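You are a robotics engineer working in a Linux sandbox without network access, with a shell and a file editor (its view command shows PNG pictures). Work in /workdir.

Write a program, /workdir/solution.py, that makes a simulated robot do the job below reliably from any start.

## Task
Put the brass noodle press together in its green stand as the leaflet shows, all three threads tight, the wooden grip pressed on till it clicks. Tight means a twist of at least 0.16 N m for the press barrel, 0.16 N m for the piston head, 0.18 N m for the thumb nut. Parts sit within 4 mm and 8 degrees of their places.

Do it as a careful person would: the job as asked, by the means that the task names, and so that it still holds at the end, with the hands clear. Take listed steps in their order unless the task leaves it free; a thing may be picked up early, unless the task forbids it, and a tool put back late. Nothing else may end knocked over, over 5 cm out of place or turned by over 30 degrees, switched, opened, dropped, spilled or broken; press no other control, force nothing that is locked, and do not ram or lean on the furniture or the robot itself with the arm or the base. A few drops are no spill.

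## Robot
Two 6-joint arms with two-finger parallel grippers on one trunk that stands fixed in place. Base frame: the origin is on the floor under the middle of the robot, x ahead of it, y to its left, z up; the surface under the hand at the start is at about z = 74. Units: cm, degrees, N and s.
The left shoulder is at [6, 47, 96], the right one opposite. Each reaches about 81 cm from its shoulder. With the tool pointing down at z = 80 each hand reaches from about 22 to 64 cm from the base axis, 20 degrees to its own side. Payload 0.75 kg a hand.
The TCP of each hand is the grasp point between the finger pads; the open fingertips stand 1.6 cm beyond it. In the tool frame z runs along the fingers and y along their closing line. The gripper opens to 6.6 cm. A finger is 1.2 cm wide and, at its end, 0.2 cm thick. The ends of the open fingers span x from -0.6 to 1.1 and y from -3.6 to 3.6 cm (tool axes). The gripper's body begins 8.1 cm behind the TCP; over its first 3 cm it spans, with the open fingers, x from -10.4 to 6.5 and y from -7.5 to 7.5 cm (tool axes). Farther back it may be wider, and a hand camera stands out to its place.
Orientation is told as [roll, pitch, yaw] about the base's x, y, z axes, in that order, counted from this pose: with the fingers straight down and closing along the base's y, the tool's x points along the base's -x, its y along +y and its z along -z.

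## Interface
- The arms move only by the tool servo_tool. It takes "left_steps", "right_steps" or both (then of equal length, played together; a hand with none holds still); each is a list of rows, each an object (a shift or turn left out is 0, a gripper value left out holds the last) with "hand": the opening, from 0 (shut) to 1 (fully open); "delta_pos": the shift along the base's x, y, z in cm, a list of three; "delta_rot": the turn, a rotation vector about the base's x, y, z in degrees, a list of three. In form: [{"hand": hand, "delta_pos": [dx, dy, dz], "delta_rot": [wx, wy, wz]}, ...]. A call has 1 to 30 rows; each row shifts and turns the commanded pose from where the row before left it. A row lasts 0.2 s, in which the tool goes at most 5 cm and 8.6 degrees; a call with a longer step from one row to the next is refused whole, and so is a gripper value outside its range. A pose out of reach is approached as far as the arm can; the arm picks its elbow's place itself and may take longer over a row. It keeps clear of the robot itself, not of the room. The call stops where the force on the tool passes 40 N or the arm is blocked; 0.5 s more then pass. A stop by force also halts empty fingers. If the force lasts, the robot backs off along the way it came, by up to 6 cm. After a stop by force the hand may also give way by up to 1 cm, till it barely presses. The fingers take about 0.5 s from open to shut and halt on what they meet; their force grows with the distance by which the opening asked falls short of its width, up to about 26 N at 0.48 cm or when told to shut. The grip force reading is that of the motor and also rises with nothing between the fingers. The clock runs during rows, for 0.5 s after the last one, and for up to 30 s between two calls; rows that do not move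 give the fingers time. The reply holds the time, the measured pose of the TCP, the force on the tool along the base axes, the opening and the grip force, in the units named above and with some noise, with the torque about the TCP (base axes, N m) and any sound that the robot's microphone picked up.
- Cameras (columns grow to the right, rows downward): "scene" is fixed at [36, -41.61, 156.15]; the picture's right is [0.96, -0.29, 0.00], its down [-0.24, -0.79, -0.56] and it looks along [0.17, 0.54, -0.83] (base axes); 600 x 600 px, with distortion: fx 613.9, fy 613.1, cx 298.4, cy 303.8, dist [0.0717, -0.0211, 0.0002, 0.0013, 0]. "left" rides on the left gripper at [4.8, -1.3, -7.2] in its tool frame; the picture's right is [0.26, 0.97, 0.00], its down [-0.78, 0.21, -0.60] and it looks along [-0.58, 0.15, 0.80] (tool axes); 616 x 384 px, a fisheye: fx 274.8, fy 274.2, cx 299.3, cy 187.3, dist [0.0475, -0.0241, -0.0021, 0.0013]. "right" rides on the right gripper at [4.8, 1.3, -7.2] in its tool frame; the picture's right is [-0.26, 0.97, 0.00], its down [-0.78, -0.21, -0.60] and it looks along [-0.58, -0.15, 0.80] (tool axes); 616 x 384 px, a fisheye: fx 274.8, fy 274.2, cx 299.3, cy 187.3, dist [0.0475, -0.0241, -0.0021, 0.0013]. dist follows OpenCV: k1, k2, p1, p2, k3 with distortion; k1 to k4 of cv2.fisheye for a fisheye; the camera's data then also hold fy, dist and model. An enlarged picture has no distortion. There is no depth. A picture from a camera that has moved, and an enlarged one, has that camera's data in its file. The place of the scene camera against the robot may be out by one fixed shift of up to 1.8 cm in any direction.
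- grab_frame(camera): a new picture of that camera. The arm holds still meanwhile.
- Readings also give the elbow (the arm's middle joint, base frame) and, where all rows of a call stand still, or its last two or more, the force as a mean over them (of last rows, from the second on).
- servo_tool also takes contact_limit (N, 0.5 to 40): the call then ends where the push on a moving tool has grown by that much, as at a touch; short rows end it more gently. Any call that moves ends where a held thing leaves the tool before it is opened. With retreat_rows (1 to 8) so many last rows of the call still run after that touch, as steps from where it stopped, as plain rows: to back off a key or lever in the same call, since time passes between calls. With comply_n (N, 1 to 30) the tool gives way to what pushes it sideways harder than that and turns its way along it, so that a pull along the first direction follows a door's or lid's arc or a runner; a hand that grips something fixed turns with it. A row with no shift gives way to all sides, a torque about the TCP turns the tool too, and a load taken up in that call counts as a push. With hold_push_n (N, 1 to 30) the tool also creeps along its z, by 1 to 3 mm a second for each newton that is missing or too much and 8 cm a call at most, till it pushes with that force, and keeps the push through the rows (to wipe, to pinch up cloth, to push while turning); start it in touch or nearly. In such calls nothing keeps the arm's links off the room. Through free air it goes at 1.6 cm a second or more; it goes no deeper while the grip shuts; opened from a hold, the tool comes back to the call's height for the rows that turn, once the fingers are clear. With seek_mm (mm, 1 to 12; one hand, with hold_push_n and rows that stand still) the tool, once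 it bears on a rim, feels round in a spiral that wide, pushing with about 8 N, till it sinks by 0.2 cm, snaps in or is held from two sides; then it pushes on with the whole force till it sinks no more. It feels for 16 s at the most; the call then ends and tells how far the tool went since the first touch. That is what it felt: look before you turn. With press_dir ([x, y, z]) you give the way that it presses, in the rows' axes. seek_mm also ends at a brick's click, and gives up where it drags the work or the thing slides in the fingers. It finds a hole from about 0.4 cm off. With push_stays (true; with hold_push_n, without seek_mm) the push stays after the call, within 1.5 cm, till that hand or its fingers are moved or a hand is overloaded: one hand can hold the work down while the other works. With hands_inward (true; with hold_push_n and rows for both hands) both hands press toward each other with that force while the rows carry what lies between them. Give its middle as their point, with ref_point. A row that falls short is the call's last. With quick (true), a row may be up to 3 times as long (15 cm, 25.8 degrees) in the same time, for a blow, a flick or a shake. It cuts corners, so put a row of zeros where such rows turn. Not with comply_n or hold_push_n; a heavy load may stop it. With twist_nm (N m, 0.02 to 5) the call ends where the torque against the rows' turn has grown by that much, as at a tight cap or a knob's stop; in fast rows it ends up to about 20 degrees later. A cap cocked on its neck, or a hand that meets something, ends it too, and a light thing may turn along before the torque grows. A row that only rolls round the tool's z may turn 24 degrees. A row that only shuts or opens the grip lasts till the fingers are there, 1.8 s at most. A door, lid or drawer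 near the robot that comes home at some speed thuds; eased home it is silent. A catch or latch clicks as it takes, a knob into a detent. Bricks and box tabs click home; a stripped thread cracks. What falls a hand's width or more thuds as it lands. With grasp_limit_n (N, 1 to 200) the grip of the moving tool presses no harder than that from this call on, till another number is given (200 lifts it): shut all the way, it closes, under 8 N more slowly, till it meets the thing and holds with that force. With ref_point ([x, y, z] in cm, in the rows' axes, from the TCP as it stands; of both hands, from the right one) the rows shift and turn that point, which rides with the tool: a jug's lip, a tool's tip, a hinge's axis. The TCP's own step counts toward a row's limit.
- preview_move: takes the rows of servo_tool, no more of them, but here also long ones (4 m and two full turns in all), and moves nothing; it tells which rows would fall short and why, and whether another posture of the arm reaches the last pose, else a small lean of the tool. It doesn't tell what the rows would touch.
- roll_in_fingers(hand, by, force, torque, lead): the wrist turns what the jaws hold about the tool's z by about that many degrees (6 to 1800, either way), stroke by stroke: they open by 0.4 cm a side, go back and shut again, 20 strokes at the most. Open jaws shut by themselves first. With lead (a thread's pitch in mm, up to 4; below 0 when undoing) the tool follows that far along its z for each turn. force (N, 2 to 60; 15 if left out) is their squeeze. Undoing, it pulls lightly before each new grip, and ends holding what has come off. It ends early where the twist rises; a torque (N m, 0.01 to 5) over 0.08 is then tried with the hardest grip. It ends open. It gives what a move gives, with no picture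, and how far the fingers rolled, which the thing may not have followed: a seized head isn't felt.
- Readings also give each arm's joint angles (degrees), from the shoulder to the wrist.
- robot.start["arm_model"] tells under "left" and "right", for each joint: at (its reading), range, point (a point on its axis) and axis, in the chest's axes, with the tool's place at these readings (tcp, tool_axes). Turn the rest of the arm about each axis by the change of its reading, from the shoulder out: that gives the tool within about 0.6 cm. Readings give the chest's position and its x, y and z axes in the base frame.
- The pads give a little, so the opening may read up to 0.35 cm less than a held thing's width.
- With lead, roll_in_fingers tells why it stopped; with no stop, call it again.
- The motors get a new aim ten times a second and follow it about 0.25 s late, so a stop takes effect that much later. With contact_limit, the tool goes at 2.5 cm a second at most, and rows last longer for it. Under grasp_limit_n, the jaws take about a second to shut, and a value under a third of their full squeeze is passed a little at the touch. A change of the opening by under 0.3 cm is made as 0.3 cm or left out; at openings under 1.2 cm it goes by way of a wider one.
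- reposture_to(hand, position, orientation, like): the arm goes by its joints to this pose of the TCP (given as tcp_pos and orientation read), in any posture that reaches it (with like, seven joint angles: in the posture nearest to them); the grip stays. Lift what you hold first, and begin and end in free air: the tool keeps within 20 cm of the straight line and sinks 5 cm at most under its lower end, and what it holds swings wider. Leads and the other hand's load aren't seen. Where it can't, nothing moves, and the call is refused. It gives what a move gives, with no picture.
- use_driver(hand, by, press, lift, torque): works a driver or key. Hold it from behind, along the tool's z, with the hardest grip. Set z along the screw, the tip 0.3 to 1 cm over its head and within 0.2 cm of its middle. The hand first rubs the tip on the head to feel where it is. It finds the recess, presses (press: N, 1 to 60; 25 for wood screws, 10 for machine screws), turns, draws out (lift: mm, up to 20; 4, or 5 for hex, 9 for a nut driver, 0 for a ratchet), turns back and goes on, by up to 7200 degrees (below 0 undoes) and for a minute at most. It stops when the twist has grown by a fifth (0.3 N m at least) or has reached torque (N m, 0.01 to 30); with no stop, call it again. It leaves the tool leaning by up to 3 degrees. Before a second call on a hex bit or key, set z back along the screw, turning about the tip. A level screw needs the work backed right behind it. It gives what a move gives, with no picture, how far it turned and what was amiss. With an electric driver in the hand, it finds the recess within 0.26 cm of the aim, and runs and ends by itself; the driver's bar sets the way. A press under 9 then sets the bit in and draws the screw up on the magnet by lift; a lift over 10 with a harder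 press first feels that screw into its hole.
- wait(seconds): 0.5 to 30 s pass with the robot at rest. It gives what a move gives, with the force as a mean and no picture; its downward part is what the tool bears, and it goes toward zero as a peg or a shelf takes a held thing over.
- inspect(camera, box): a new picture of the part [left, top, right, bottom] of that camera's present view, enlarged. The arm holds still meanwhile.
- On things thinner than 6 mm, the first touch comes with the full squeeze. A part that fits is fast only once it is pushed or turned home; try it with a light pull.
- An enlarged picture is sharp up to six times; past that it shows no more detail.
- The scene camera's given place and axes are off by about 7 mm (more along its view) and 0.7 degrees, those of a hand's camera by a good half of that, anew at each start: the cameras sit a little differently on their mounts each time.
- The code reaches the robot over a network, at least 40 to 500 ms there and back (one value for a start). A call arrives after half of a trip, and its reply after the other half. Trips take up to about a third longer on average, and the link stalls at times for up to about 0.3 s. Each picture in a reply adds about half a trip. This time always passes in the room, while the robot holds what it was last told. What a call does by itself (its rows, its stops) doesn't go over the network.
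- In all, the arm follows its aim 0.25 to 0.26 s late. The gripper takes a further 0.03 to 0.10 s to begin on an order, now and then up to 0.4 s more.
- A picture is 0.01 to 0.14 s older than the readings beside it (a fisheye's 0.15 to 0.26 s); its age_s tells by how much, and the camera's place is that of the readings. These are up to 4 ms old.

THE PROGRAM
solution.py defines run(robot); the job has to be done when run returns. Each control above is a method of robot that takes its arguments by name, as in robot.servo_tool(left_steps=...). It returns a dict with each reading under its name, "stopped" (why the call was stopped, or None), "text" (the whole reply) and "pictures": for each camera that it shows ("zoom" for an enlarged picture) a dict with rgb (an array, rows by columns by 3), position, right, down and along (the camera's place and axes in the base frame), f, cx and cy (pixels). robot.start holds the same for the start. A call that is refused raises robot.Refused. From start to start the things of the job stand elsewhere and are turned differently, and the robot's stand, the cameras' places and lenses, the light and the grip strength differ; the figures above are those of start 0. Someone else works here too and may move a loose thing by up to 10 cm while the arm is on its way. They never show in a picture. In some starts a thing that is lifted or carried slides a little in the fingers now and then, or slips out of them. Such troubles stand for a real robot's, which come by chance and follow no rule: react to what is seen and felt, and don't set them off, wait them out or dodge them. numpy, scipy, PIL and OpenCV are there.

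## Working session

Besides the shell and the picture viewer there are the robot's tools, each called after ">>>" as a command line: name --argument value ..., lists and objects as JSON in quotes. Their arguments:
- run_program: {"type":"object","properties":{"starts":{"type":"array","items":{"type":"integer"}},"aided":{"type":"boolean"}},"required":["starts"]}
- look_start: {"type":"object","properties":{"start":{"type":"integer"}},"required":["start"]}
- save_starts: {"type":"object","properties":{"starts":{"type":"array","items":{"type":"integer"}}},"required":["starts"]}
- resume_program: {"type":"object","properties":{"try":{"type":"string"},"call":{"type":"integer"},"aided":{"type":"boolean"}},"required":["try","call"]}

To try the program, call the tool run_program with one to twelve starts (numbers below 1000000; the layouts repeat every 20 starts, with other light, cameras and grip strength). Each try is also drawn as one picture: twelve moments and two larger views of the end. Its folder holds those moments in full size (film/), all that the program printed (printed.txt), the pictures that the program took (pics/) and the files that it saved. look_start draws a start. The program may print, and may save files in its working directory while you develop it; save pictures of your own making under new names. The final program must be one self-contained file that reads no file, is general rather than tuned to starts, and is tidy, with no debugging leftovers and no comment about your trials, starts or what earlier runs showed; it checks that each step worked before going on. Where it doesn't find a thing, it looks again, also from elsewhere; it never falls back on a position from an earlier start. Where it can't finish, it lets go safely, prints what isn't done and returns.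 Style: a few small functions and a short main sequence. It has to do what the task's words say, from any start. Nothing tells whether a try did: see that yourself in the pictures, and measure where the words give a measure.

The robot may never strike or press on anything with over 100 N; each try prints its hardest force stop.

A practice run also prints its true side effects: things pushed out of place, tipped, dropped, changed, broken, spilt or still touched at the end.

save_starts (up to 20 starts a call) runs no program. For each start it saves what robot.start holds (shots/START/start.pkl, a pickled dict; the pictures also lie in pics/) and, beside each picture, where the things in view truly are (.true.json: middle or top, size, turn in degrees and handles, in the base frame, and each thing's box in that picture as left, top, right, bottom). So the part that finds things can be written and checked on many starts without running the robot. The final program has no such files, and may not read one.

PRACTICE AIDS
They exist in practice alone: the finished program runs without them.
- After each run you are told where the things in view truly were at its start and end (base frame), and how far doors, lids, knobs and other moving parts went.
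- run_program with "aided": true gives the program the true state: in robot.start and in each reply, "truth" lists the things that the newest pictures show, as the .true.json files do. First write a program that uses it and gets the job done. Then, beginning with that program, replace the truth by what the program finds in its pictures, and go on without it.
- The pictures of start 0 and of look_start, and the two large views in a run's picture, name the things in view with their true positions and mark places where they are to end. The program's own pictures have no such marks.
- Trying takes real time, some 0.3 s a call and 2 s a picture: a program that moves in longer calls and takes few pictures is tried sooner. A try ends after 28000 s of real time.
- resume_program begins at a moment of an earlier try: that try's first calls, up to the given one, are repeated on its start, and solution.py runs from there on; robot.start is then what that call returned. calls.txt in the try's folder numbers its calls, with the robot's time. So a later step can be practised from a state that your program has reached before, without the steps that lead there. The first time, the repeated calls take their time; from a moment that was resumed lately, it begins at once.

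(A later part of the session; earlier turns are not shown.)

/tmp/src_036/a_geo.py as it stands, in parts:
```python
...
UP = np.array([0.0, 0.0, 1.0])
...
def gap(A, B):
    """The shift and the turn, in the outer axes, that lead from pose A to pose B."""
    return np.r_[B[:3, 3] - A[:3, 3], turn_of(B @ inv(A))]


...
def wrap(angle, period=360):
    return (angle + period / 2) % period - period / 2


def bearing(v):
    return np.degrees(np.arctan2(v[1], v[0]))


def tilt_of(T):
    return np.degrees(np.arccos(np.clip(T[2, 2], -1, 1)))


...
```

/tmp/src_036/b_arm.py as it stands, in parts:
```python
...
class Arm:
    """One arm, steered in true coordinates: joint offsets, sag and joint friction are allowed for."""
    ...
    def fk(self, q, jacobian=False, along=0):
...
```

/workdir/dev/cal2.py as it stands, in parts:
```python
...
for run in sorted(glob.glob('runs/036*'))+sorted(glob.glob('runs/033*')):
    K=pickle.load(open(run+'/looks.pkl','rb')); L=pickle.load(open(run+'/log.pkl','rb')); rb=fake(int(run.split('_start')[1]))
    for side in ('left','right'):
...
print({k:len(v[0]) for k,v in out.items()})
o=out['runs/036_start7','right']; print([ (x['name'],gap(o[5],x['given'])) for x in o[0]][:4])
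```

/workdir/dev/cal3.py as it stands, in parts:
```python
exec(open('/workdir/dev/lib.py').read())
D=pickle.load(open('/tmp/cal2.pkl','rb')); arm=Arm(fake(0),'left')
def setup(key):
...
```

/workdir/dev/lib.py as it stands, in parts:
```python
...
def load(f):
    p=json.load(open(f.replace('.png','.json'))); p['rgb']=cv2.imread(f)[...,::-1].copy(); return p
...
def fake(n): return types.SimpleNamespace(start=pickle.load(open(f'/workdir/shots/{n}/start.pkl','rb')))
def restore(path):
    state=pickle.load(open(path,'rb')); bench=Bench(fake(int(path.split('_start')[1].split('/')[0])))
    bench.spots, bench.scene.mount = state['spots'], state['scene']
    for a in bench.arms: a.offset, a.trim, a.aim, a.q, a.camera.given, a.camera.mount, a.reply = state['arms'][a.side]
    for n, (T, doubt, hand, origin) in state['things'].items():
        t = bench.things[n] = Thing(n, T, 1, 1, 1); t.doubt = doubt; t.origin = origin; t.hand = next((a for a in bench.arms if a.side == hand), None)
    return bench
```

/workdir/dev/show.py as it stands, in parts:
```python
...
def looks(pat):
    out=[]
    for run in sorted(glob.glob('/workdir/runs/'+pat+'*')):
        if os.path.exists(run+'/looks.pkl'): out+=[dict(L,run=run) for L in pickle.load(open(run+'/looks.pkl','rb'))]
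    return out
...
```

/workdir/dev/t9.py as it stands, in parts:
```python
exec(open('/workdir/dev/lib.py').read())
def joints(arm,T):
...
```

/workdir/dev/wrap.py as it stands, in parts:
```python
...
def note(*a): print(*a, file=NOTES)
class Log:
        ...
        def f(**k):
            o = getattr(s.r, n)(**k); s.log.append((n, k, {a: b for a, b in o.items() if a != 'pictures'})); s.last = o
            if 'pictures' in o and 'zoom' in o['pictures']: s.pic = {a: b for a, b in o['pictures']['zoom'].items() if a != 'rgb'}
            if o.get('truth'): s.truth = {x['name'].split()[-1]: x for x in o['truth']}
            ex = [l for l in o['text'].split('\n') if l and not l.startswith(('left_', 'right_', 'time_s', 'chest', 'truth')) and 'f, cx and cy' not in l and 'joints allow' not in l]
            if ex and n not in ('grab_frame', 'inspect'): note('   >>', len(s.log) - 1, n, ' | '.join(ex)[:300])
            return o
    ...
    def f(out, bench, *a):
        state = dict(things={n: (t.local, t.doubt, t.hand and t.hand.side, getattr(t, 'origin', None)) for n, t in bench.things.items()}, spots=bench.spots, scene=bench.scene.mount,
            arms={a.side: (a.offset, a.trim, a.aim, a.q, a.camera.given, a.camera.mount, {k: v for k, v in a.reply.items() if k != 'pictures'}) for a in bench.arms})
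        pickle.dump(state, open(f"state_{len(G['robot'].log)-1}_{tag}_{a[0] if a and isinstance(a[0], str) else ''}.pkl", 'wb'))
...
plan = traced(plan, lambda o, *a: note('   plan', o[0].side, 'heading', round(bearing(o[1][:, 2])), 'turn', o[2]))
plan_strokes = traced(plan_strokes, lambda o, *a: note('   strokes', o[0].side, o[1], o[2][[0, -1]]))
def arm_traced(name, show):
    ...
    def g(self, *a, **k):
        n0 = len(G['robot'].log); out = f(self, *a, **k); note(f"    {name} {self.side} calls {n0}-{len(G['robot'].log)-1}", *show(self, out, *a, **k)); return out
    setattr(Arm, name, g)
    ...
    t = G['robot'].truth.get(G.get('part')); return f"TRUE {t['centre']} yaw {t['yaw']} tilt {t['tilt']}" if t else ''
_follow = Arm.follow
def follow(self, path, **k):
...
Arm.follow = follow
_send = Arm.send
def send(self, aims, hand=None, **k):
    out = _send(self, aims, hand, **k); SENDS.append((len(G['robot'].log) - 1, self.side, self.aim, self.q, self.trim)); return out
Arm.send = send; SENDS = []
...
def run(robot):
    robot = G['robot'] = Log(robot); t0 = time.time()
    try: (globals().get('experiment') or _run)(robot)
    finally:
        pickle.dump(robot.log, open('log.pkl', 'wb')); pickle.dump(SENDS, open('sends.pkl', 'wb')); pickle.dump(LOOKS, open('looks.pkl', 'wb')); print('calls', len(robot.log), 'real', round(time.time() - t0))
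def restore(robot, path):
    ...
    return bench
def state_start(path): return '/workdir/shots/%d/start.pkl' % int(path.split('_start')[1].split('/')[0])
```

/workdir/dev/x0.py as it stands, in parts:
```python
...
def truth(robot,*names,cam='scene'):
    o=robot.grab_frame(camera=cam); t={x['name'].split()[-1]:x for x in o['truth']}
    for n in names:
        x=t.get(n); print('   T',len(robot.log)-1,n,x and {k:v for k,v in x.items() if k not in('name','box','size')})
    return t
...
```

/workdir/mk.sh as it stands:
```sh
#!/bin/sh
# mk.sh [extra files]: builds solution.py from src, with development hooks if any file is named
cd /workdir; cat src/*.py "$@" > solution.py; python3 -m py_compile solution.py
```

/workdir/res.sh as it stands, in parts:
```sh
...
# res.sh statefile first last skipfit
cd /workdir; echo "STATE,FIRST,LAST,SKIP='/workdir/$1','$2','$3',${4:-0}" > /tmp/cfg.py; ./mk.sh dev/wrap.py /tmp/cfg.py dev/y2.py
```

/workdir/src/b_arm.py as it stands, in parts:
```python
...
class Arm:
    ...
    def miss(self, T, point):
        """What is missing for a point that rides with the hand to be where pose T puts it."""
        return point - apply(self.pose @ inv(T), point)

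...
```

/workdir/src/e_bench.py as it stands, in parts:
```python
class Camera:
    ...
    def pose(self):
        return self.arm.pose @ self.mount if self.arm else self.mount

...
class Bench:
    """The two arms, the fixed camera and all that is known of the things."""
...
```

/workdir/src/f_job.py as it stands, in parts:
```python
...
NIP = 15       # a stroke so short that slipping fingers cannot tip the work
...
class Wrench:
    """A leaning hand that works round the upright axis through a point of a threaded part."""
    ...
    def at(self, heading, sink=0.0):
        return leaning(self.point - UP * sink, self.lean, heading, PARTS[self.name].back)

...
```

```bash
cd /workdir && cat > dev/cal4.py <<'E'
exec(open('/workdir/dev/lib.py').read())
D=pickle.load(open('/tmp/cal2.pkl','rb'))
for run in ['runs/036_start7','runs/036_start4','runs/036_start16','runs/033_start13']:
  arms=[Arm(fake(0),s) for s in ('left','right')]; O=[]
  for arm in arms:
    obs,arm.rest,arm.points,arm.axes,arm.tool,arm.camera.given=D[run,arm.side]; O+=[(arm,o) for o in obs]
  K=pickle.load(open(run+'/looks.pkl','rb'))
  allshots=[(arms[k['cam']=='right'],k['q'],inv(k['view'])@k['T']) for k in K if not k['cal'] and k['ok']]
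  rough=pose(K[0]['prior'][:3,3],UP*bearing(K[0]['prior'][:,0]))
  likely = np.r_[np.tile(np.repeat([2.5, 0.4, 0.4], [6, 3, 3]), 2), 1.2, 1.2, 1, 1.5]
  for power in (0,-0.25,'drop'):
    x=np.zeros(28); G={}
    def misfit(x):
        for arm, own in zip(arms, x[:24].reshape(2, 12)):
            arm.offset, arm.camera.mount = own[:6], pose(own[6:9], own[9:]) @ arm.camera.given
        S=G['S'] = rough @ pose(x[24:27], UP * x[27])
        errors = np.array([gap(arm.fk(q + arm.offset) @ arm.camera.mount @ seen, S) for arm, q, seen in shots])/ np.repeat([0.04, 0.15], 3)
        G['e']=np.sqrt((errors**2).mean(1))
        trust = (1 + (errors ** 2).mean(1, keepdims=True)) ** (power if power!='drop' else 0)
        return np.r_[np.ravel(errors * trust), x / likely]
    t=time.time(); shots=[]
    for s in allshots:
        if power=='drop' and abs(tilt_of(s[0].fk(s[1]+s[0].offset)@s[0].camera.mount@s[2]))>2 and sum(a is s[0] for a,_,_ in shots)>=2: continue
        shots.append(s); x = least_squares(misfit, x, x_scale=likely, ftol=1e-2, method="lm").x; misfit(x)
    A=pose((51.1,4,74.9),UP*-90)@inv(G['S'])
    print(run,power,'%.0fs'%(time.time()-t),G['e'].round(1))
    for arm in arms:
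        E=np.array([gap(A@arm.fk(o['q']+arm.offset)@arm.camera.mount@o['seen'],o['true'])[:3] for a,o in O if a is arm and not o['cal']])
        print('    ',arm.side,len(E),'median abs',np.median(abs(E),0),'p90',np.percentile(abs(E),90,axis=0),'off',arm.offset,gap(arm.camera.given,arm.camera.mount)[:3])
E
python3 dev/cal4.py
```

```text
runs/036_start7 0 2s [0.4 0.6 0.8 0.5 1.2 0.6 0.6 0.9 0.8 2.6 8.1 1.1 2.8 1.9]
     left 20 median abs [0.08 0.04 0.02] p90 [0.13 0.1  0.06] off [ 0.83  0.14  0.15 -2.85 -1.   -0.41] [0.1  0.1  0.44]
     right 8 median abs [0.13 0.1  0.21] p90 [0.28 0.38 0.34] off [ 1.49 -0.15  0.12 -3.31 -1.65 -0.25] [-0.35 -0.21  0.45]
runs/036_start7 -0.25 3s [ 0.4  0.6  0.7  0.3  1.4  0.6  0.5  0.7  0.5  0.7 10.   0.8  1.4  0.7]
     left 20 median abs [0.08 0.04 0.02] p90 [0.13 0.09 0.06] off [ 1.03  0.11  0.11 -2.85 -0.94 -0.42] [0.05 0.11 0.33]
     right 8 median abs [0.11 0.05 0.05] p90 [0.18 0.08 0.1 ] off [ 1.37  0.13 -0.05 -3.24 -1.42 -0.16] [-0.1  -0.11  0.12]
runs/036_start7 drop 2s [0.4 0.6 0.7 0.4 1.2 0.7 0.6 0.7 0.7 0.7 0.9 0.9 0.6]
     left 20 median abs [0.08 0.04 0.02] p90 [0.13 0.09 0.06] off [ 1.08  0.1   0.07 -2.85 -0.9  -0.43] [0.06 0.11 0.35]
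     right 8 median abs [0.11 0.03 0.07] p90 [0.16 0.07 0.11] off [ 1.34  0.23 -0.1  -3.22 -1.37 -0.16] [-0.05 -0.08  0.02]
runs/036_start4 0 2s [0.6 0.5 0.5 0.5 0.3 0.4 0.4 1.  0.5 0.6 0.7 1.1 0.6 0.4]
     left 20 median abs [0.02 0.02 0.02] p90 [0.06 0.07 0.05] off [-0.75  0.1  -0.07  3.22  0.91 -5.85] [ 0.25  0.2  -0.56]
     right 7 median abs [0.04 0.1  0.01] p90 [0.1  0.21 0.03] off [-0.8  -0.1   0.2   0.79  2.14 -1.99] [ 0.44  0.16 -0.11]
runs/036_start4 -0.25 2s [0.6 0.5 0.5 0.5 0.3 0.4 0.4 1.  0.5 0.6 0.6 1.2 0.5 0.3]
     left 20 median abs [0.02 0.02 0.02] p90 [0.06 0.07 0.05] off [-0.76  0.1  -0.06  3.22  0.91 -5.84] [ 0.25  0.2  -0.56]
     right 7 median abs [0.03 0.1  0.  ] p90 [0.09 0.21 0.03] off [-0.8  -0.09  0.21  0.79  2.11 -2.01] [ 0.42  0.16 -0.12]
runs/036_start4 drop 2s [0.6 0.5 0.5 0.5 0.3 0.4 0.4 1.  0.5 0.6 0.7 1.1 0.6 0.4]
     left 20 median abs [0.02 0.02 0.02] p90 [0.06 0.07 0.05] off [-0.75  0.1  -0.07  3.22  0.91 -5.85] [ 0.25  0.2  -0.56]
     right 7 median abs [0.04 0.1  0.01] p90 [0.1  0.21 0.03] off [-0.8  -0.1   0.2   0.79  2.14 -1.99] [ 0.44  0.16 -0.11]
runs/036_start16 0 2s [0.8 0.3 0.6 0.4 0.7 0.3 0.3 0.8 0.4 0.9 3.8 1.  1.3 0.8]
     left 21 median abs [0.06 0.03 0.03] p90 [0.1  0.09 0.06] off [-1.1  -0.05  0.25  1.88  0.77  0.14] [-0.31  0.02  0.78]
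     right 36 median abs [0.07 0.07 0.13] p90 [0.17 0.15 0.18] off [ 1.1  -0.1   0.35 -1.7  -1.79  1.35] [-0.27 -0.09  0.59]
runs/036_start16 -0.25 2s [0.8 0.3 0.6 0.4 0.7 0.3 0.2 0.8 0.4 0.5 4.7 0.7 0.6 0.3]
     left 21 median abs [0.07 0.03 0.03] p90 [0.1  0.09 0.05] off [-0.98 -0.07  0.24  1.88  0.79  0.16] [-0.33  0.01  0.74]
     right 36 median abs [0.07 0.05 0.04] p90 [0.18 0.11 0.08] off [ 1.06 -0.01  0.27 -1.64 -1.64  1.37] [-0.14 -0.05  0.48]
runs/036_start16 drop 2s [0.8 0.3 0.6 0.4 0.7 0.3 0.3 0.8 0.4 0.9 3.8 1.  1.3 0.8]
     left 21 median abs [0.06 0.03 0.03] p90 [0.1  0.09 0.06] off [-1.1  -0.05  0.25  1.88  0.77  0.14] [-0.31  0.02  0.78]
     right 36 median abs [0.07 0.07 0.13] p90 [0.17 0.15 0.18] off [ 1.1  -0.1   0.35 -1.7  -1.79  1.35] [-0.27 -0.09  0.59]
runs/033_start13 0 2s [0.6 1.  1.  1.4 1.6 1.2 0.8 0.8 0.5 0.4 0.7 1.1 0.9 0.7]
     left 19 median abs [0.04 0.04 0.07] p90 [0.1  0.13 0.11] off [ 1.88  0.71 -0.83 -2.69 -4.34  2.01] [ 0.65 -0.09 -0.23]
     right 6 median abs [0.02 0.04 0.06] p90 [0.16 0.11 0.13] off [-0.92  0.04  0.24 -0.66 -0.34 -2.91] [ 0.27  0.02 -0.13]
runs/033_start13 -0.25 3s [0.6 0.8 1.  1.6 1.9 0.9 0.7 0.8 0.4 0.2 0.5 1.3 0.8 0.7]
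     left 19 median abs [0.04 0.04 0.07] p90 [0.1 0.1 0.1] off [ 1.9   0.72 -0.82 -2.71 -4.36  2.09] [ 0.6  -0.12 -0.28]
     right 6 median abs [0.01 0.03 0.06] p90 [0.14 0.11 0.13] off [-0.91  0.02  0.2  -0.66 -0.3  -2.96] [ 0.28 -0.   -0.13]
runs/033_start13 drop 2s [0.6 1.  1.  1.4 1.6 1.2 0.8 0.8 0.5 0.4 0.7 1.1 0.9 0.7]
     left 19 median abs [0.04 0.04 0.07] p90 [0.1  0.13 0.11] off [ 1.88  0.71 -0.83 -2.69 -4.34  2.01] [ 0.65 -0.09 -0.23]
     right 6 median abs [0.02 0.04 0.06] p90 [0.16 0.11 0.13] off [-0.92  0.04  0.24 -0.66 -0.34 -2.91] [ 0.27  0.02 -0.13]
```

```bash
cd /workdir && python3 - <<'E'
p='dev/wrap.py'; s=open(p).read()
def rep(a,b,n=1):
    global s
    assert s.count(a)==n,(a,s.count(a)); s=s.replace(a,b)
a=s.index('_follow = Arm.follow'); b=s.index('_send = Arm.send')
s=s[:a]+'''def yaws(): return {n: t['yaw'] for n, t in G['robot'].truth.items() if n in ('ring', 'barrel', 'head', 'crank', 'nut')}
_stroke, _swing = Wrench.stroke, Wrench.swing
def stroke(self, turn, **k):
    r = G['robot']; n0 = len(r.log); y0 = yaws(); h = bearing(self.arm.pose[:, 2]); G['quiet'] = True
    try: out = _stroke(self, turn, **k)
    finally: G['quiet'] = False
    y1 = yaws(); names = ['nut', 'crank', 'head', 'barrel', 'ring'][{'nut': 0, 'head': 2, 'barrel': 3}[self.name]:]
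    t = {x['name'].split()[-1]: x for x in r.log[-2][2].get('truth', [])}.get(self.name, {})
    note(f"    stroke {n0 + 1} {self.name} {self.arm.side} from {h:.0f} asked {turn:.0f} {k.get('twist_nm', '-')} hand {out[0]:.0f} {'STOP' if out[1] else ''} |", *[f"{n} {wrap(y0[n] - y1[n]):.0f}" for n in names if n in y0 and n in y1],
         '| tilt', t.get('tilt'), t.get('centre'), 'miss', self.arm.miss(self.at(bearing(self.arm.pose[:, 2])), self.point), 'grip', r.log[n0][2].get(self.arm.side + '_gripper_force'))
    return out
def swing(self, heading):
    n0 = len(G['robot'].log); _swing(self, heading); n = len(G['robot'].log) - n0
    if n > 1: note(f"      swing to {heading:.0f} took {n}", self.arm.miss(self.at(heading), self.point), 'trim', self.arm.trim)
Wrench.stroke, Wrench.swing = stroke, swing
_go = Arm.go
def go(self, *path):
    _go(self, *path); GOES.append((len(G['robot'].log) - 1, self.side, gap(self.pose, path[-1]), self.q, self.trim.copy()))
Arm.go = go; GOES = []
'''+s[b:]
rep("self.q, self.trim))","self.q, self.trim.copy()))")
rep("out = f(self, *a, **k); note(","out = f(self, *a, **k); G.get('quiet') or note(")
rep("o[1], o[2][[0, -1]])","o[1], round(o[2]), round(o[3]))")
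rep("    robot = G['robot'] = Log(robot); t0 = time.time()\n","    robot = G['robot'] = Log(robot); t0 = time.time(); pickle.dump(robot.start, open('start.pkl', 'wb'))\n")
rep("pickle.dump(SENDS, open('sends.pkl', 'wb'));","pickle.dump(SENDS, open('sends.pkl', 'wb')); pickle.dump(GOES, open('goes.pkl', 'wb'));")
rep("return '/workdir/shots/%d/start.pkl' % int(path.split('_start')[1].split('/')[0])","return path.rsplit('/', 1)[0] + '/start.pkl'")
open(p,'w').write(s)
p='dev/lib.py'; s=open(p).read()
rep("bench=Bench(fake(int(path.split('_start')[1].split('/')[0])))","own=path.rsplit('/',1)[0]+'/start.pkl'; bench=Bench(types.SimpleNamespace(start=pickle.load(open(own,'rb'))) if os.path.exists(own) else fake(int(path.split('_start')[1].split('/')[0])))")
open(p,'w').write(s)
E
cat > dev/ladder.py <<'E'

_run_down = run_down
def run_down(wrench, first, last, rest):
    out = _run_down(wrench, first, last, rest)
    if out and int(G['robot'].start['left_tcp_pos'][0] * 100) % 2:
        note('   nip before ladder')
        for _ in range(3): wrench.swing(first); wrench.stroke(NIP)
        note('   ladder')
        for h in (first, first - 37, last + 20):
            for t in (0.2, 0.3, 0.42):
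                wrench.swing(h)
                if not wrench.stroke(NIP, twist_nm=t)[1]: break
        note('   ladder done')
    return out
E
./mk.sh dev/wrap.py dev/ladder.py && python3 - <<'E'
import pickle
print([(n,int(pickle.load(open(f'/workdir/shots/{n}/start.pkl','rb'))['left_tcp_pos'][0]*100)%2) for n in range(20)])
E
```

```text
[(0, 1), (1, 0), (2, 0), (3, 0), (4, 0), (5, 1), (6, 0), (7, 0), (8, 1), (9, 1), (10, 1), (11, 0), (12, 1), (13, 0), (14, 1), (15, 0), (16, 1), (17, 0), (18, 0), (19, 1)]
```

>>> run_program --starts '[0,4,7,17,18,19,1,3,5,8,9,16]' --aided true

```text
start 0: the program ran to its end; ended at 2699 s after 1060 calls; force stops 0; side effects: none; picture: runs/037_start0/film.png
truly, at the start (base frame, cm): lugged ring middle [48.1, 20.0, 75.6], turned -80.0 degrees; noodle disc middle [48.1, 31.0, 76.0], turned -90.0 degrees; press crank middle [47.1, -13.2, 76.7], turned -78.0 degrees; steel washer middle [47.1, -24.0, 75.8], turned -90.0 degrees; press barrel middle [61.1, 24.0, 79.1], turned -105.0 degrees; piston head middle [62.1, -13.0, 81.3], turned -90.0 degrees; thumb nut middle [55.1, -24.0, 75.8], turned -90.0 degrees; crank grip middle [63.1, -24.0, 77.1], turned -90.0 degrees; press stand middle [51.1, 4.0, 75.9], turned -90.0 degrees; press board middle [57.1, 4.0, 74.9], turned -90.0 degrees
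truly, at the end (base frame, cm): lugged ring middle [51.3, 3.8, 77.0], turned -92.0 degrees; noodle disc middle [51.3, 3.8, 76.7], turned 171.0 degrees; press crank middle [51.3, 3.7, 94.7], turned -91.0 degrees; steel washer middle [51.3, 3.7, 94.5], turned -36.0 degrees; press barrel middle [51.3, 3.8, 81.0], turned 178.0 degrees; piston head middle [51.3, 3.8, 89.2], turned -66.0 degrees; thumb nut middle [51.3, 3.8, 95.5], turned -132.0 degrees; crank grip middle [51.2, -1.5, 95.9], turned -20.0 degrees; yellow napkin middle [52.6, 56.5, 75.6], its own corners [[56.7, 60.0, 74.1], [61.0, 49.7, 75.0], [53.3, 43.6, 74.1], [39.4, 67.2, 74.1]], 34% lying open; press stand middle [51.3, 3.8, 75.9], turned -91.0 degrees
calls 1061 real 4603

start 4: the program ran to its end; ended at 385 s after 186 calls; force stops 0; side effects: none; picture: runs/037_start4/film.png
truly, at the start (base frame, cm): lugged ring middle [48.1, 20.0, 75.6], turned -80.0 degrees; noodle disc middle [48.1, 31.0, 76.0], turned -90.0 degrees; press crank middle [47.1, -13.2, 76.7], turned -78.0 degrees; steel washer middle [47.1, -24.0, 75.8], turned -90.0 degrees; press barrel middle [61.1, 24.0, 79.1], turned -105.0 degrees; piston head middle [62.1, -13.0, 81.3], turned -90.0 degrees; thumb nut middle [55.1, -24.0, 75.8], turned -90.0 degrees; crank grip middle [63.1, -24.0, 77.1], turned -90.0 degrees; press stand middle [51.1, 4.0, 75.9], turned -90.0 degrees; press board middle [57.1, 4.0, 74.9], turned -90.0 degrees
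truly, at the end (base frame, cm): lugged ring middle [51.1, 3.9, 77.0], turned -90.0 degrees; noodle disc middle [51.3, 4.2, 77.3], turned -49.0 degrees; press crank middle [47.1, -13.2, 76.7], turned -78.0 degrees; steel washer middle [47.1, -24.0, 75.8], turned -90.0 degrees; press barrel middle [61.1, 24.0, 79.1], turned -105.0 degrees; piston head middle [62.1, -13.0, 81.3], turned -90.0 degrees; thumb nut middle [55.1, -24.0, 75.8], turned -90.0 degrees; crank grip middle [63.1, -24.0, 77.1], turned -90.0 degrees; yellow napkin middle [52.6, 56.5, 75.6], its own corners [[56.7, 60.0, 74.1], [61.0, 49.7, 75.0], [53.3, 43.6, 74.1], [39.4, 67.2, 74.1]], 34% lying open; press stand middle [51.1, 4.0, 75.9], turned -90.0 degrees
the disc is not in its place; trying again
the fingers missed the disc; trying again
the fingers missed the disc; trying again
the fingers missed the disc; trying again
the fingers missed the disc. Not done: disc, barrel, head, crank, washer, nut, grip
calls 187 real 653

start 7: the program ran to its end; ended at 1446 s after 549 calls; force stops 0; side effects: none; picture: runs/037_start7/film.png
truly, at the start (base frame, cm): lugged ring middle [48.1, 20.0, 75.6], turned -80.0 degrees; noodle disc middle [48.1, 31.0, 76.0], turned -90.0 degrees; press crank middle [47.1, -13.2, 76.7], turned -78.0 degrees; steel washer middle [47.1, -24.0, 75.8], turned -90.0 degrees; press barrel middle [61.1, 24.0, 79.1], turned -105.0 degrees; piston head middle [62.1, -13.0, 81.3], turned -90.0 degrees; thumb nut middle [55.1, -24.0, 75.8], turned -90.0 degrees; crank grip middle [63.1, -24.0, 77.1], turned -90.0 degrees; press stand middle [51.1, 4.0, 75.9], turned -90.0 degrees; press board middle [57.1, 4.0, 74.9], turned -90.0 degrees
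truly, at the end (base frame, cm): lugged ring middle [51.2, 4.0, 77.0], turned -93.0 degrees; noodle disc middle [51.2, 4.1, 76.7], turned -44.0 degrees; press crank middle [51.2, 4.0, 94.7], turned -89.0 degrees; steel washer middle [51.2, 4.0, 94.5], turned -34.0 degrees; press barrel middle [51.2, 4.0, 81.0], turned -178.0 degrees; piston head middle [51.2, 4.0, 89.2], turned -66.0 degrees; thumb nut middle [63.1, -18.1, 75.8], turned -90.0 degrees; crank grip middle [63.2, -24.0, 77.1], turned -90.0 degrees; yellow napkin middle [52.6, 56.5, 75.6], its own corners [[56.7, 60.0, 74.1], [61.0, 49.7, 75.0], [53.3, 43.6, 74.1], [39.4, 67.2, 74.1]], 34% lying open; press stand middle [51.2, 4.0, 75.9], turned -90.0 degrees
the left arm was stopped: stopped in row 5 (left hand): the held thing left the tool; the commanded pose is now the measured one; trying again
the nut is no longer under the hand; trying again
the nut is no longer under the hand; trying again
the nut is no longer under the hand; trying again
the nut is no longer under the hand; trying again
the nut is no longer under the hand. Not done: nut, grip
calls 550 real 2210

start 17: the program ran to its end; ended at 1898 s after 828 calls; force stops 0; side effects: none; picture: runs/037_start17/film.png
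truly, at the start (base frame, cm): lugged ring middle [48.1, 20.0, 75.6], turned -80.0 degrees; noodle disc middle [48.1, 31.0, 76.0], turned -90.0 degrees; press crank middle [47.1, -13.2, 76.7], turned -78.0 degrees; steel washer middle [47.1, -24.0, 75.8], turned -90.0 degrees; press barrel middle [61.1, 24.0, 79.1], turned -105.0 degrees; piston head middle [62.1, -13.0, 81.3], turned -90.0 degrees; thumb nut middle [55.1, -24.0, 75.8], turned -90.0 degrees; crank grip middle [63.1, -24.0, 77.1], turned -90.0 degrees; press stand middle [51.1, 4.0, 75.9], turned -90.0 degrees; press board middle [57.1, 4.0, 74.9], turned -90.0 degrees
truly, at the end (base frame, cm): lugged ring middle [51.2, 3.8, 77.0], turned -92.0 degrees; noodle disc middle [51.3, 3.9, 76.7], turned -39.0 degrees; press crank middle [51.2, 3.8, 94.7], turned -89.0 degrees; steel washer middle [51.2, 3.8, 94.5], turned -34.0 degrees; press barrel middle [51.2, 3.8, 81.0], turned 180.0 degrees; piston head middle [51.2, 3.8, 89.2], turned -66.0 degrees; thumb nut middle [51.2, 3.8, 95.5], turned -130.0 degrees; crank grip middle [51.3, -1.4, 95.9], turned -14.0 degrees; yellow napkin middle [52.6, 56.5, 75.6], its own corners [[56.7, 60.0, 74.1], [61.0, 49.7, 75.0], [53.3, 43.6, 74.1], [39.4, 67.2, 74.1]], 34% lying open; press stand middle [51.2, 3.9, 75.9], turned -90.0 degrees
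calls 829 real 3234

start 18: the program ran to its end; ended at 298 s after 164 calls; force stops 0; side effects: none; picture: runs/037_start18/film.png
truly, at the start (base frame, cm): lugged ring middle [48.1, 20.0, 75.6], turned -80.0 degrees; noodle disc middle [48.1, 31.0, 76.0], turned -90.0 degrees; press crank middle [47.1, -13.2, 76.7], turned -78.0 degrees; steel washer middle [47.1, -24.0, 75.8], turned -90.0 degrees; press barrel middle [61.1, 24.0, 79.1], turned -105.0 degrees; piston head middle [62.1, -13.0, 81.3], turned -90.0 degrees; thumb nut middle [55.1, -24.0, 75.8], turned -90.0 degrees; crank grip middle [63.1, -24.0, 77.1], turned -90.0 degrees; press stand middle [51.1, 4.0, 75.9], turned -90.0 degrees; press board middle [57.1, 4.0, 74.9], turned -90.0 degrees
truly, at the end (base frame, cm): lugged ring middle [51.1, 4.1, 77.0], turned -90.0 degrees; noodle disc middle [48.0, 27.9, 75.6], turned -123.0 degrees; press crank middle [47.1, -13.2, 76.7], turned -78.0 degrees; steel washer middle [47.1, -24.0, 75.8], turned -90.0 degrees; press barrel middle [61.1, 24.0, 79.1], turned -105.0 degrees; piston head middle [62.1, -13.0, 81.3], turned -90.0 degrees; thumb nut middle [55.1, -24.0, 75.8], turned -90.0 degrees; crank grip middle [63.1, -24.0, 77.1], turned -90.0 degrees; yellow napkin middle [52.6, 56.5, 75.6], its own corners [[56.7, 60.0, 74.1], [61.0, 49.7, 75.0], [53.3, 43.6, 74.1], [39.4, 67.2, 74.1]], 34% lying open; press stand middle [51.1, 4.0, 75.9], turned -90.0 degrees
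the left arm was stopped: stopped in row 9 (left hand): the held thing left the tool; the commanded pose is now the measured one; trying again
the disc is not to be seen; trying again
the disc is no longer under the hand; trying again
the disc is no longer under the hand; trying again
the disc is no longer under the hand. Not done: disc, barrel, head, crank, washer, nut, grip
calls 165 real 478

start 19: the program ran to its end; ended at 1910 s after 782 calls; force stops 0; side effects: none; picture: runs/037_start19/film.png
truly, at the start (base frame, cm): lugged ring middle [48.1, 20.0, 75.6], turned -80.0 degrees; noodle disc middle [48.1, 31.0, 76.0], turned -90.0 degrees; press crank middle [47.1, -13.2, 76.7], turned -78.0 degrees; steel washer middle [47.1, -24.0, 75.8], turned -90.0 degrees; press barrel middle [61.1, 24.0, 79.1], turned -105.0 degrees; piston head middle [62.1, -13.0, 81.3], turned -90.0 degrees; thumb nut middle [55.1, -24.0, 75.8], turned -90.0 degrees; crank grip middle [63.1, -24.0, 77.1], turned -90.0 degrees; press stand middle [51.1, 4.0, 75.9], turned -90.0 degrees; press board middle [57.1, 4.0, 74.9], turned -90.0 degrees
truly, at the end (base frame, cm): lugged ring middle [51.2, 3.8, 77.0], turned -92.0 degrees; noodle disc middle [51.1, 3.8, 76.7], turned -48.0 degrees; press crank middle [51.2, 3.8, 94.7], turned -89.0 degrees; steel washer middle [51.2, 3.8, 94.5], turned -6.0 degrees; press barrel middle [51.2, 3.8, 81.0], turned 178.0 degrees; piston head middle [51.2, 3.8, 89.2], turned -67.0 degrees; thumb nut middle [51.2, 3.8, 95.5], turned -122.0 degrees; crank grip middle [51.3, -1.4, 95.9], turned -11.0 degrees; yellow napkin middle [52.6, 56.5, 75.6], its own corners [[56.7, 60.0, 74.1], [61.0, 49.7, 75.0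], [53.3, 43.6, 74.1], [39.4, 67.2, 74.1]], 34% lying open; press stand middle [51.2, 3.8, 75.9], turned -90.0 degrees
calls 783 real 3257

start 1: the program ran to its end; ended at 1601 s after 666 calls; force stops 0; side effects: none; picture: runs/037_start1/film.png
truly, at the start (base frame, cm): lugged ring middle [48.1, 20.0, 75.6], turned -80.0 degrees; noodle disc middle [48.1, 31.0, 76.0], turned -90.0 degrees; press crank middle [47.1, -13.2, 76.7], turned -78.0 degrees; steel washer middle [47.1, -24.0, 75.8], turned -90.0 degrees; press barrel middle [61.1, 24.0, 79.1], turned -105.0 degrees; piston head middle [62.1, -13.0, 81.3], turned -90.0 degrees; thumb nut middle [55.1, -24.0, 75.8], turned -90.0 degrees; crank grip middle [63.1, -24.0, 77.1], turned -90.0 degrees; press stand middle [51.1, 4.0, 75.9], turned -90.0 degrees; press board middle [57.1, 4.0, 74.9], turned -90.0 degrees
truly, at the end (base frame, cm): lugged ring middle [51.2, 4.2, 77.0], turned -92.0 degrees; noodle disc middle [51.3, 4.1, 76.7], turned -48.0 degrees; press crank middle [51.2, 4.2, 94.7], turned -90.0 degrees; steel washer middle [51.2, 4.1, 94.5], turned -53.0 degrees; press barrel middle [51.2, 4.2, 81.0], turned 172.0 degrees; piston head middle [51.2, 4.2, 89.2], turned -64.0 degrees; thumb nut middle [51.2, 4.2, 95.5], turned -121.0 degrees; crank grip middle [51.2, -1.0, 95.9], turned -79.0 degrees; yellow napkin middle [52.6, 56.5, 75.6], its own corners [[56.7, 60.0, 74.1], [61.0, 49.7, 75.0], [53.3, 43.6, 74.1], [39.4, 67.2, 74.1]], 34% lying open; press stand middle [51.2, 4.1, 75.9], turned -90.0 degrees
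the barrel is no longer under the hand; trying again
calls 667 real 2602

start 3: the program ran to its end; ended at 1598 s after 657 calls; force stops 0; side effects: none; picture: runs/037_start3/film.png
truly, at the start (base frame, cm): lugged ring middle [48.1, 20.0, 75.6], turned -80.0 degrees; noodle disc middle [48.1, 31.0, 76.0], turned -90.0 degrees; press crank middle [47.1, -13.2, 76.7], turned -78.0 degrees; steel washer middle [47.1, -24.0, 75.8], turned -90.0 degrees; press barrel middle [61.1, 24.0, 79.1], turned -105.0 degrees; piston head middle [62.1, -13.0, 81.3], turned -90.0 degrees; thumb nut middle [55.1, -24.0, 75.8], turned -90.0 degrees; crank grip middle [63.1, -24.0, 77.1], turned -90.0 degrees; press stand middle [51.1, 4.0, 75.9], turned -90.0 degrees; press board middle [57.1, 4.0, 74.9], turned -90.0 degrees
truly, at the end (base frame, cm): lugged ring middle [51.3, 3.9, 77.0], turned -91.0 degrees; noodle disc middle [51.3, 4.0, 76.7], turned 159.0 degrees; press crank middle [51.3, 3.9, 94.7], turned -90.0 degrees; steel washer middle [51.3, 3.9, 94.5], turned -28.0 degrees; press barrel middle [51.3, 3.9, 81.0], turned -177.0 degrees; piston head middle [51.3, 3.9, 89.2], turned -64.0 degrees; thumb nut middle [51.3, 3.9, 95.5], turned -121.0 degrees; crank grip middle [51.3, -1.3, 95.9], turned -88.0 degrees; yellow napkin middle [52.6, 56.5, 75.6], its own corners [[56.7, 60.0, 74.1], [61.0, 49.7, 75.0], [53.3, 43.6, 74.1], [39.4, 67.2, 74.1]], 34% lying open; press stand middle [51.2, 3.9, 75.9], turned -90.0 degrees
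calls 658 real 2596

start 5: the program ran to its end; ended at 1821 s after 812 calls; force stops 0; side effects: none; picture: runs/037_start5/film.png
truly, at the start (base frame, cm): lugged ring middle [48.1, 20.0, 75.6], turned -80.0 degrees; noodle disc middle [48.1, 31.0, 76.0], turned -90.0 degrees; press crank middle [47.1, -13.2, 76.7], turned -78.0 degrees; steel washer middle [47.1, -24.0, 75.8], turned -90.0 degrees; press barrel middle [61.1, 24.0, 79.1], turned -105.0 degrees; piston head middle [62.1, -13.0, 81.3], turned -90.0 degrees; thumb nut middle [55.1, -24.0, 75.8], turned -90.0 degrees; crank grip middle [63.1, -24.0, 77.1], turned -90.0 degrees; press stand middle [51.1, 4.0, 75.9], turned -90.0 degrees; press board middle [57.1, 4.0, 74.9], turned -90.0 degrees; yellow napkin middle [52.6, 56.5, 75.6], its own corners [[56.7, 60.0, 74.1], [61.0, 49.7, 75.0], [53.3, 43.6, 74.1], [39.4, 67.2, 74.1]], 34% lying open
truly, at the end (base frame, cm): lugged ring middle [51.2, 4.1, 77.0], turned -93.0 degrees; noodle disc middle [51.3, 4.2, 76.7], turned -53.0 degrees; press crank middle [51.2, 4.2, 94.7], turned -90.0 degrees; steel washer middle [51.2, 4.2, 94.5], turned -23.0 degrees; press barrel middle [51.2, 4.1, 81.0], turned 180.0 degrees; piston head middle [51.2, 4.1, 89.2], turned -67.0 degrees; thumb nut middle [51.2, 4.1, 95.5], turned -43.0 degrees; crank grip middle [51.2, -1.0, 95.9], turned -16.0 degrees; yellow napkin middle [52.6, 56.5, 75.6], its own corners [[56.7, 60.0, 74.1], [61.0, 49.7, 75.0], [53.3, 43.6, 74.1], [39.4, 67.2, 74.1]], 34% lying open; press stand middle [51.2, 4.1, 75.9], turned -90.0 degrees
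calls 813 real 3061

start 8: the program ran to its end; ended at 1344 s after 609 calls; force stops 0; side effects: none; picture: runs/037_start8/film.png
truly, at the start (base frame, cm): lugged ring middle [48.1, 20.0, 75.6], turned -80.0 degrees; noodle disc middle [48.1, 31.0, 76.0], turned -90.0 degrees; press crank middle [47.1, -13.2, 76.7], turned -78.0 degrees; steel washer middle [47.1, -24.0, 75.8], turned -90.0 degrees; press barrel middle [61.1, 24.0, 79.1], turned -105.0 degrees; piston head middle [62.1, -13.0, 81.3], turned -90.0 degrees; thumb nut middle [55.1, -24.0, 75.8], turned -90.0 degrees; crank grip middle [63.1, -24.0, 77.1], turned -90.0 degrees; press stand middle [51.1, 4.0, 75.9], turned -90.0 degrees; press board middle [57.1, 4.0, 74.9], turned -90.0 degrees
truly, at the end (base frame, cm): lugged ring middle [51.2, 3.9, 77.0], turned -93.0 degrees; noodle disc middle [51.1, 3.9, 76.7], turned -39.0 degrees; press crank middle [50.9, -12.3, 76.0], turned -92.0 degrees; steel washer middle [47.2, -24.1, 75.8], turned -90.0 degrees; press barrel middle [51.2, 3.9, 81.0], turned 179.0 degrees; piston head middle [51.2, 3.9, 89.2], turned -72.0 degrees; thumb nut middle [55.2, -24.1, 75.8], turned -90.0 degrees; crank grip middle [63.2, -24.1, 77.1], turned -90.0 degrees; yellow napkin middle [52.6, 56.5, 75.6], its own corners [[56.7, 60.0, 74.1], [61.0, 49.7, 75.0], [53.3, 43.6, 74.1], [39.4, 67.2, 74.1]], 34% lying open; press stand middle [51.2, 3.9, 75.9], turned -90.0 degrees
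the right arm was stopped: stopped in row 6 (right hand): the held thing left the tool; the commanded pose is now the measured one; trying again
the right arm was stopped: stopped in row 5 (right hand): the held thing left the tool; the commanded pose is now the measured one; trying again
the crank is no longer under the hand; trying again
the fingers missed the crank; trying again
the fingers missed the crank; trying again
the crank is no longer under the hand. Not done: crank, washer, nut, grip
calls 610 real 2034

start 9: the program ran to its end; ended at 2101 s after 831 calls; force stops 0; side effects: none; picture: runs/037_start9/film.png
truly, at the start (base frame, cm): lugged ring middle [48.1, 20.0, 75.6], turned -80.0 degrees; noodle disc middle [48.1, 31.0, 76.0], turned -90.0 degrees; press crank middle [47.1, -13.2, 76.7], turned -78.0 degrees; steel washer middle [47.1, -24.0, 75.8], turned -90.0 degrees; press barrel middle [61.1, 24.0, 79.1], turned -105.0 degrees; piston head middle [62.1, -13.0, 81.3], turned -90.0 degrees; thumb nut middle [55.1, -24.0, 75.8], turned -90.0 degrees; crank grip middle [63.1, -24.0, 77.1], turned -90.0 degrees; press stand middle [51.1, 4.0, 75.9], turned -90.0 degrees; press board middle [57.1, 4.0, 74.9], turned -90.0 degrees
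truly, at the end (base frame, cm): lugged ring middle [51.3, 3.8, 77.0], turned -92.0 degrees; noodle disc middle [51.3, 3.9, 76.7], turned 173.0 degrees; press crank middle [51.3, 3.8, 94.7], turned -89.0 degrees; steel washer middle [51.2, 3.8, 94.5], turned -14.0 degrees; press barrel middle [51.3, 3.8, 81.0], turned 179.0 degrees; piston head middle [51.3, 3.8, 89.2], turned -66.0 degrees; thumb nut middle [51.3, 3.8, 95.5], turned -129.0 degrees; crank grip middle [51.3, -1.4, 95.9], turned -21.0 degrees; yellow napkin middle [52.6, 56.5, 75.6], its own corners [[56.7, 60.0, 74.1], [61.0, 49.7, 75.0], [53.3, 43.6, 74.1], [39.4, 67.2, 74.1]], 34% lying open; press stand middle [51.3, 3.8, 75.9], turned -90.0 degrees
calls 832 real 3292

start 16: the program ran to its end; ended at 2282 s after 936 calls; force stops 0; side effects: none; picture: runs/037_start16/film.png
truly, at the start (base frame, cm): lugged ring middle [48.1, 20.0, 75.6], turned -80.0 degrees; noodle disc middle [48.1, 31.0, 76.0], turned -90.0 degrees; press crank middle [47.1, -13.2, 76.7], turned -78.0 degrees; steel washer middle [47.1, -24.0, 75.8], turned -90.0 degrees; press barrel middle [61.1, 24.0, 79.1], turned -105.0 degrees; piston head middle [62.1, -13.0, 81.3], turned -90.0 degrees; thumb nut middle [55.1, -24.0, 75.8], turned -90.0 degrees; crank grip middle [63.1, -24.0, 77.1], turned -90.0 degrees; press stand middle [51.1, 4.0, 75.9], turned -90.0 degrees; press board middle [57.1, 4.0, 74.9], turned -90.0 degrees
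truly, at the end (base frame, cm): lugged ring middle [51.1, 4.1, 77.0], turned -93.0 degrees; noodle disc middle [51.0, 4.2, 76.7], turned -60.0 degrees; press crank middle [51.1, 4.1, 94.7], turned -91.0 degrees; steel washer middle [51.1, 4.1, 94.5], turned -24.0 degrees; press barrel middle [51.1, 4.1, 81.0], turned 179.0 degrees; piston head middle [51.1, 4.1, 89.2], turned -71.0 degrees; thumb nut middle [51.1, 4.1, 95.5], turned -137.0 degrees; crank grip middle [51.0, -1.1, 95.9], turned -19.0 degrees; yellow napkin middle [52.6, 56.5, 75.6], its own corners [[56.7, 60.0, 74.1], [61.0, 49.7, 75.0], [53.3, 43.6, 74.1], [39.4, 67.2, 74.1]], 34% lying open; press stand middle [51.1, 4.0, 75.9], turned -91.0 degrees
calls 937 real 3619
```

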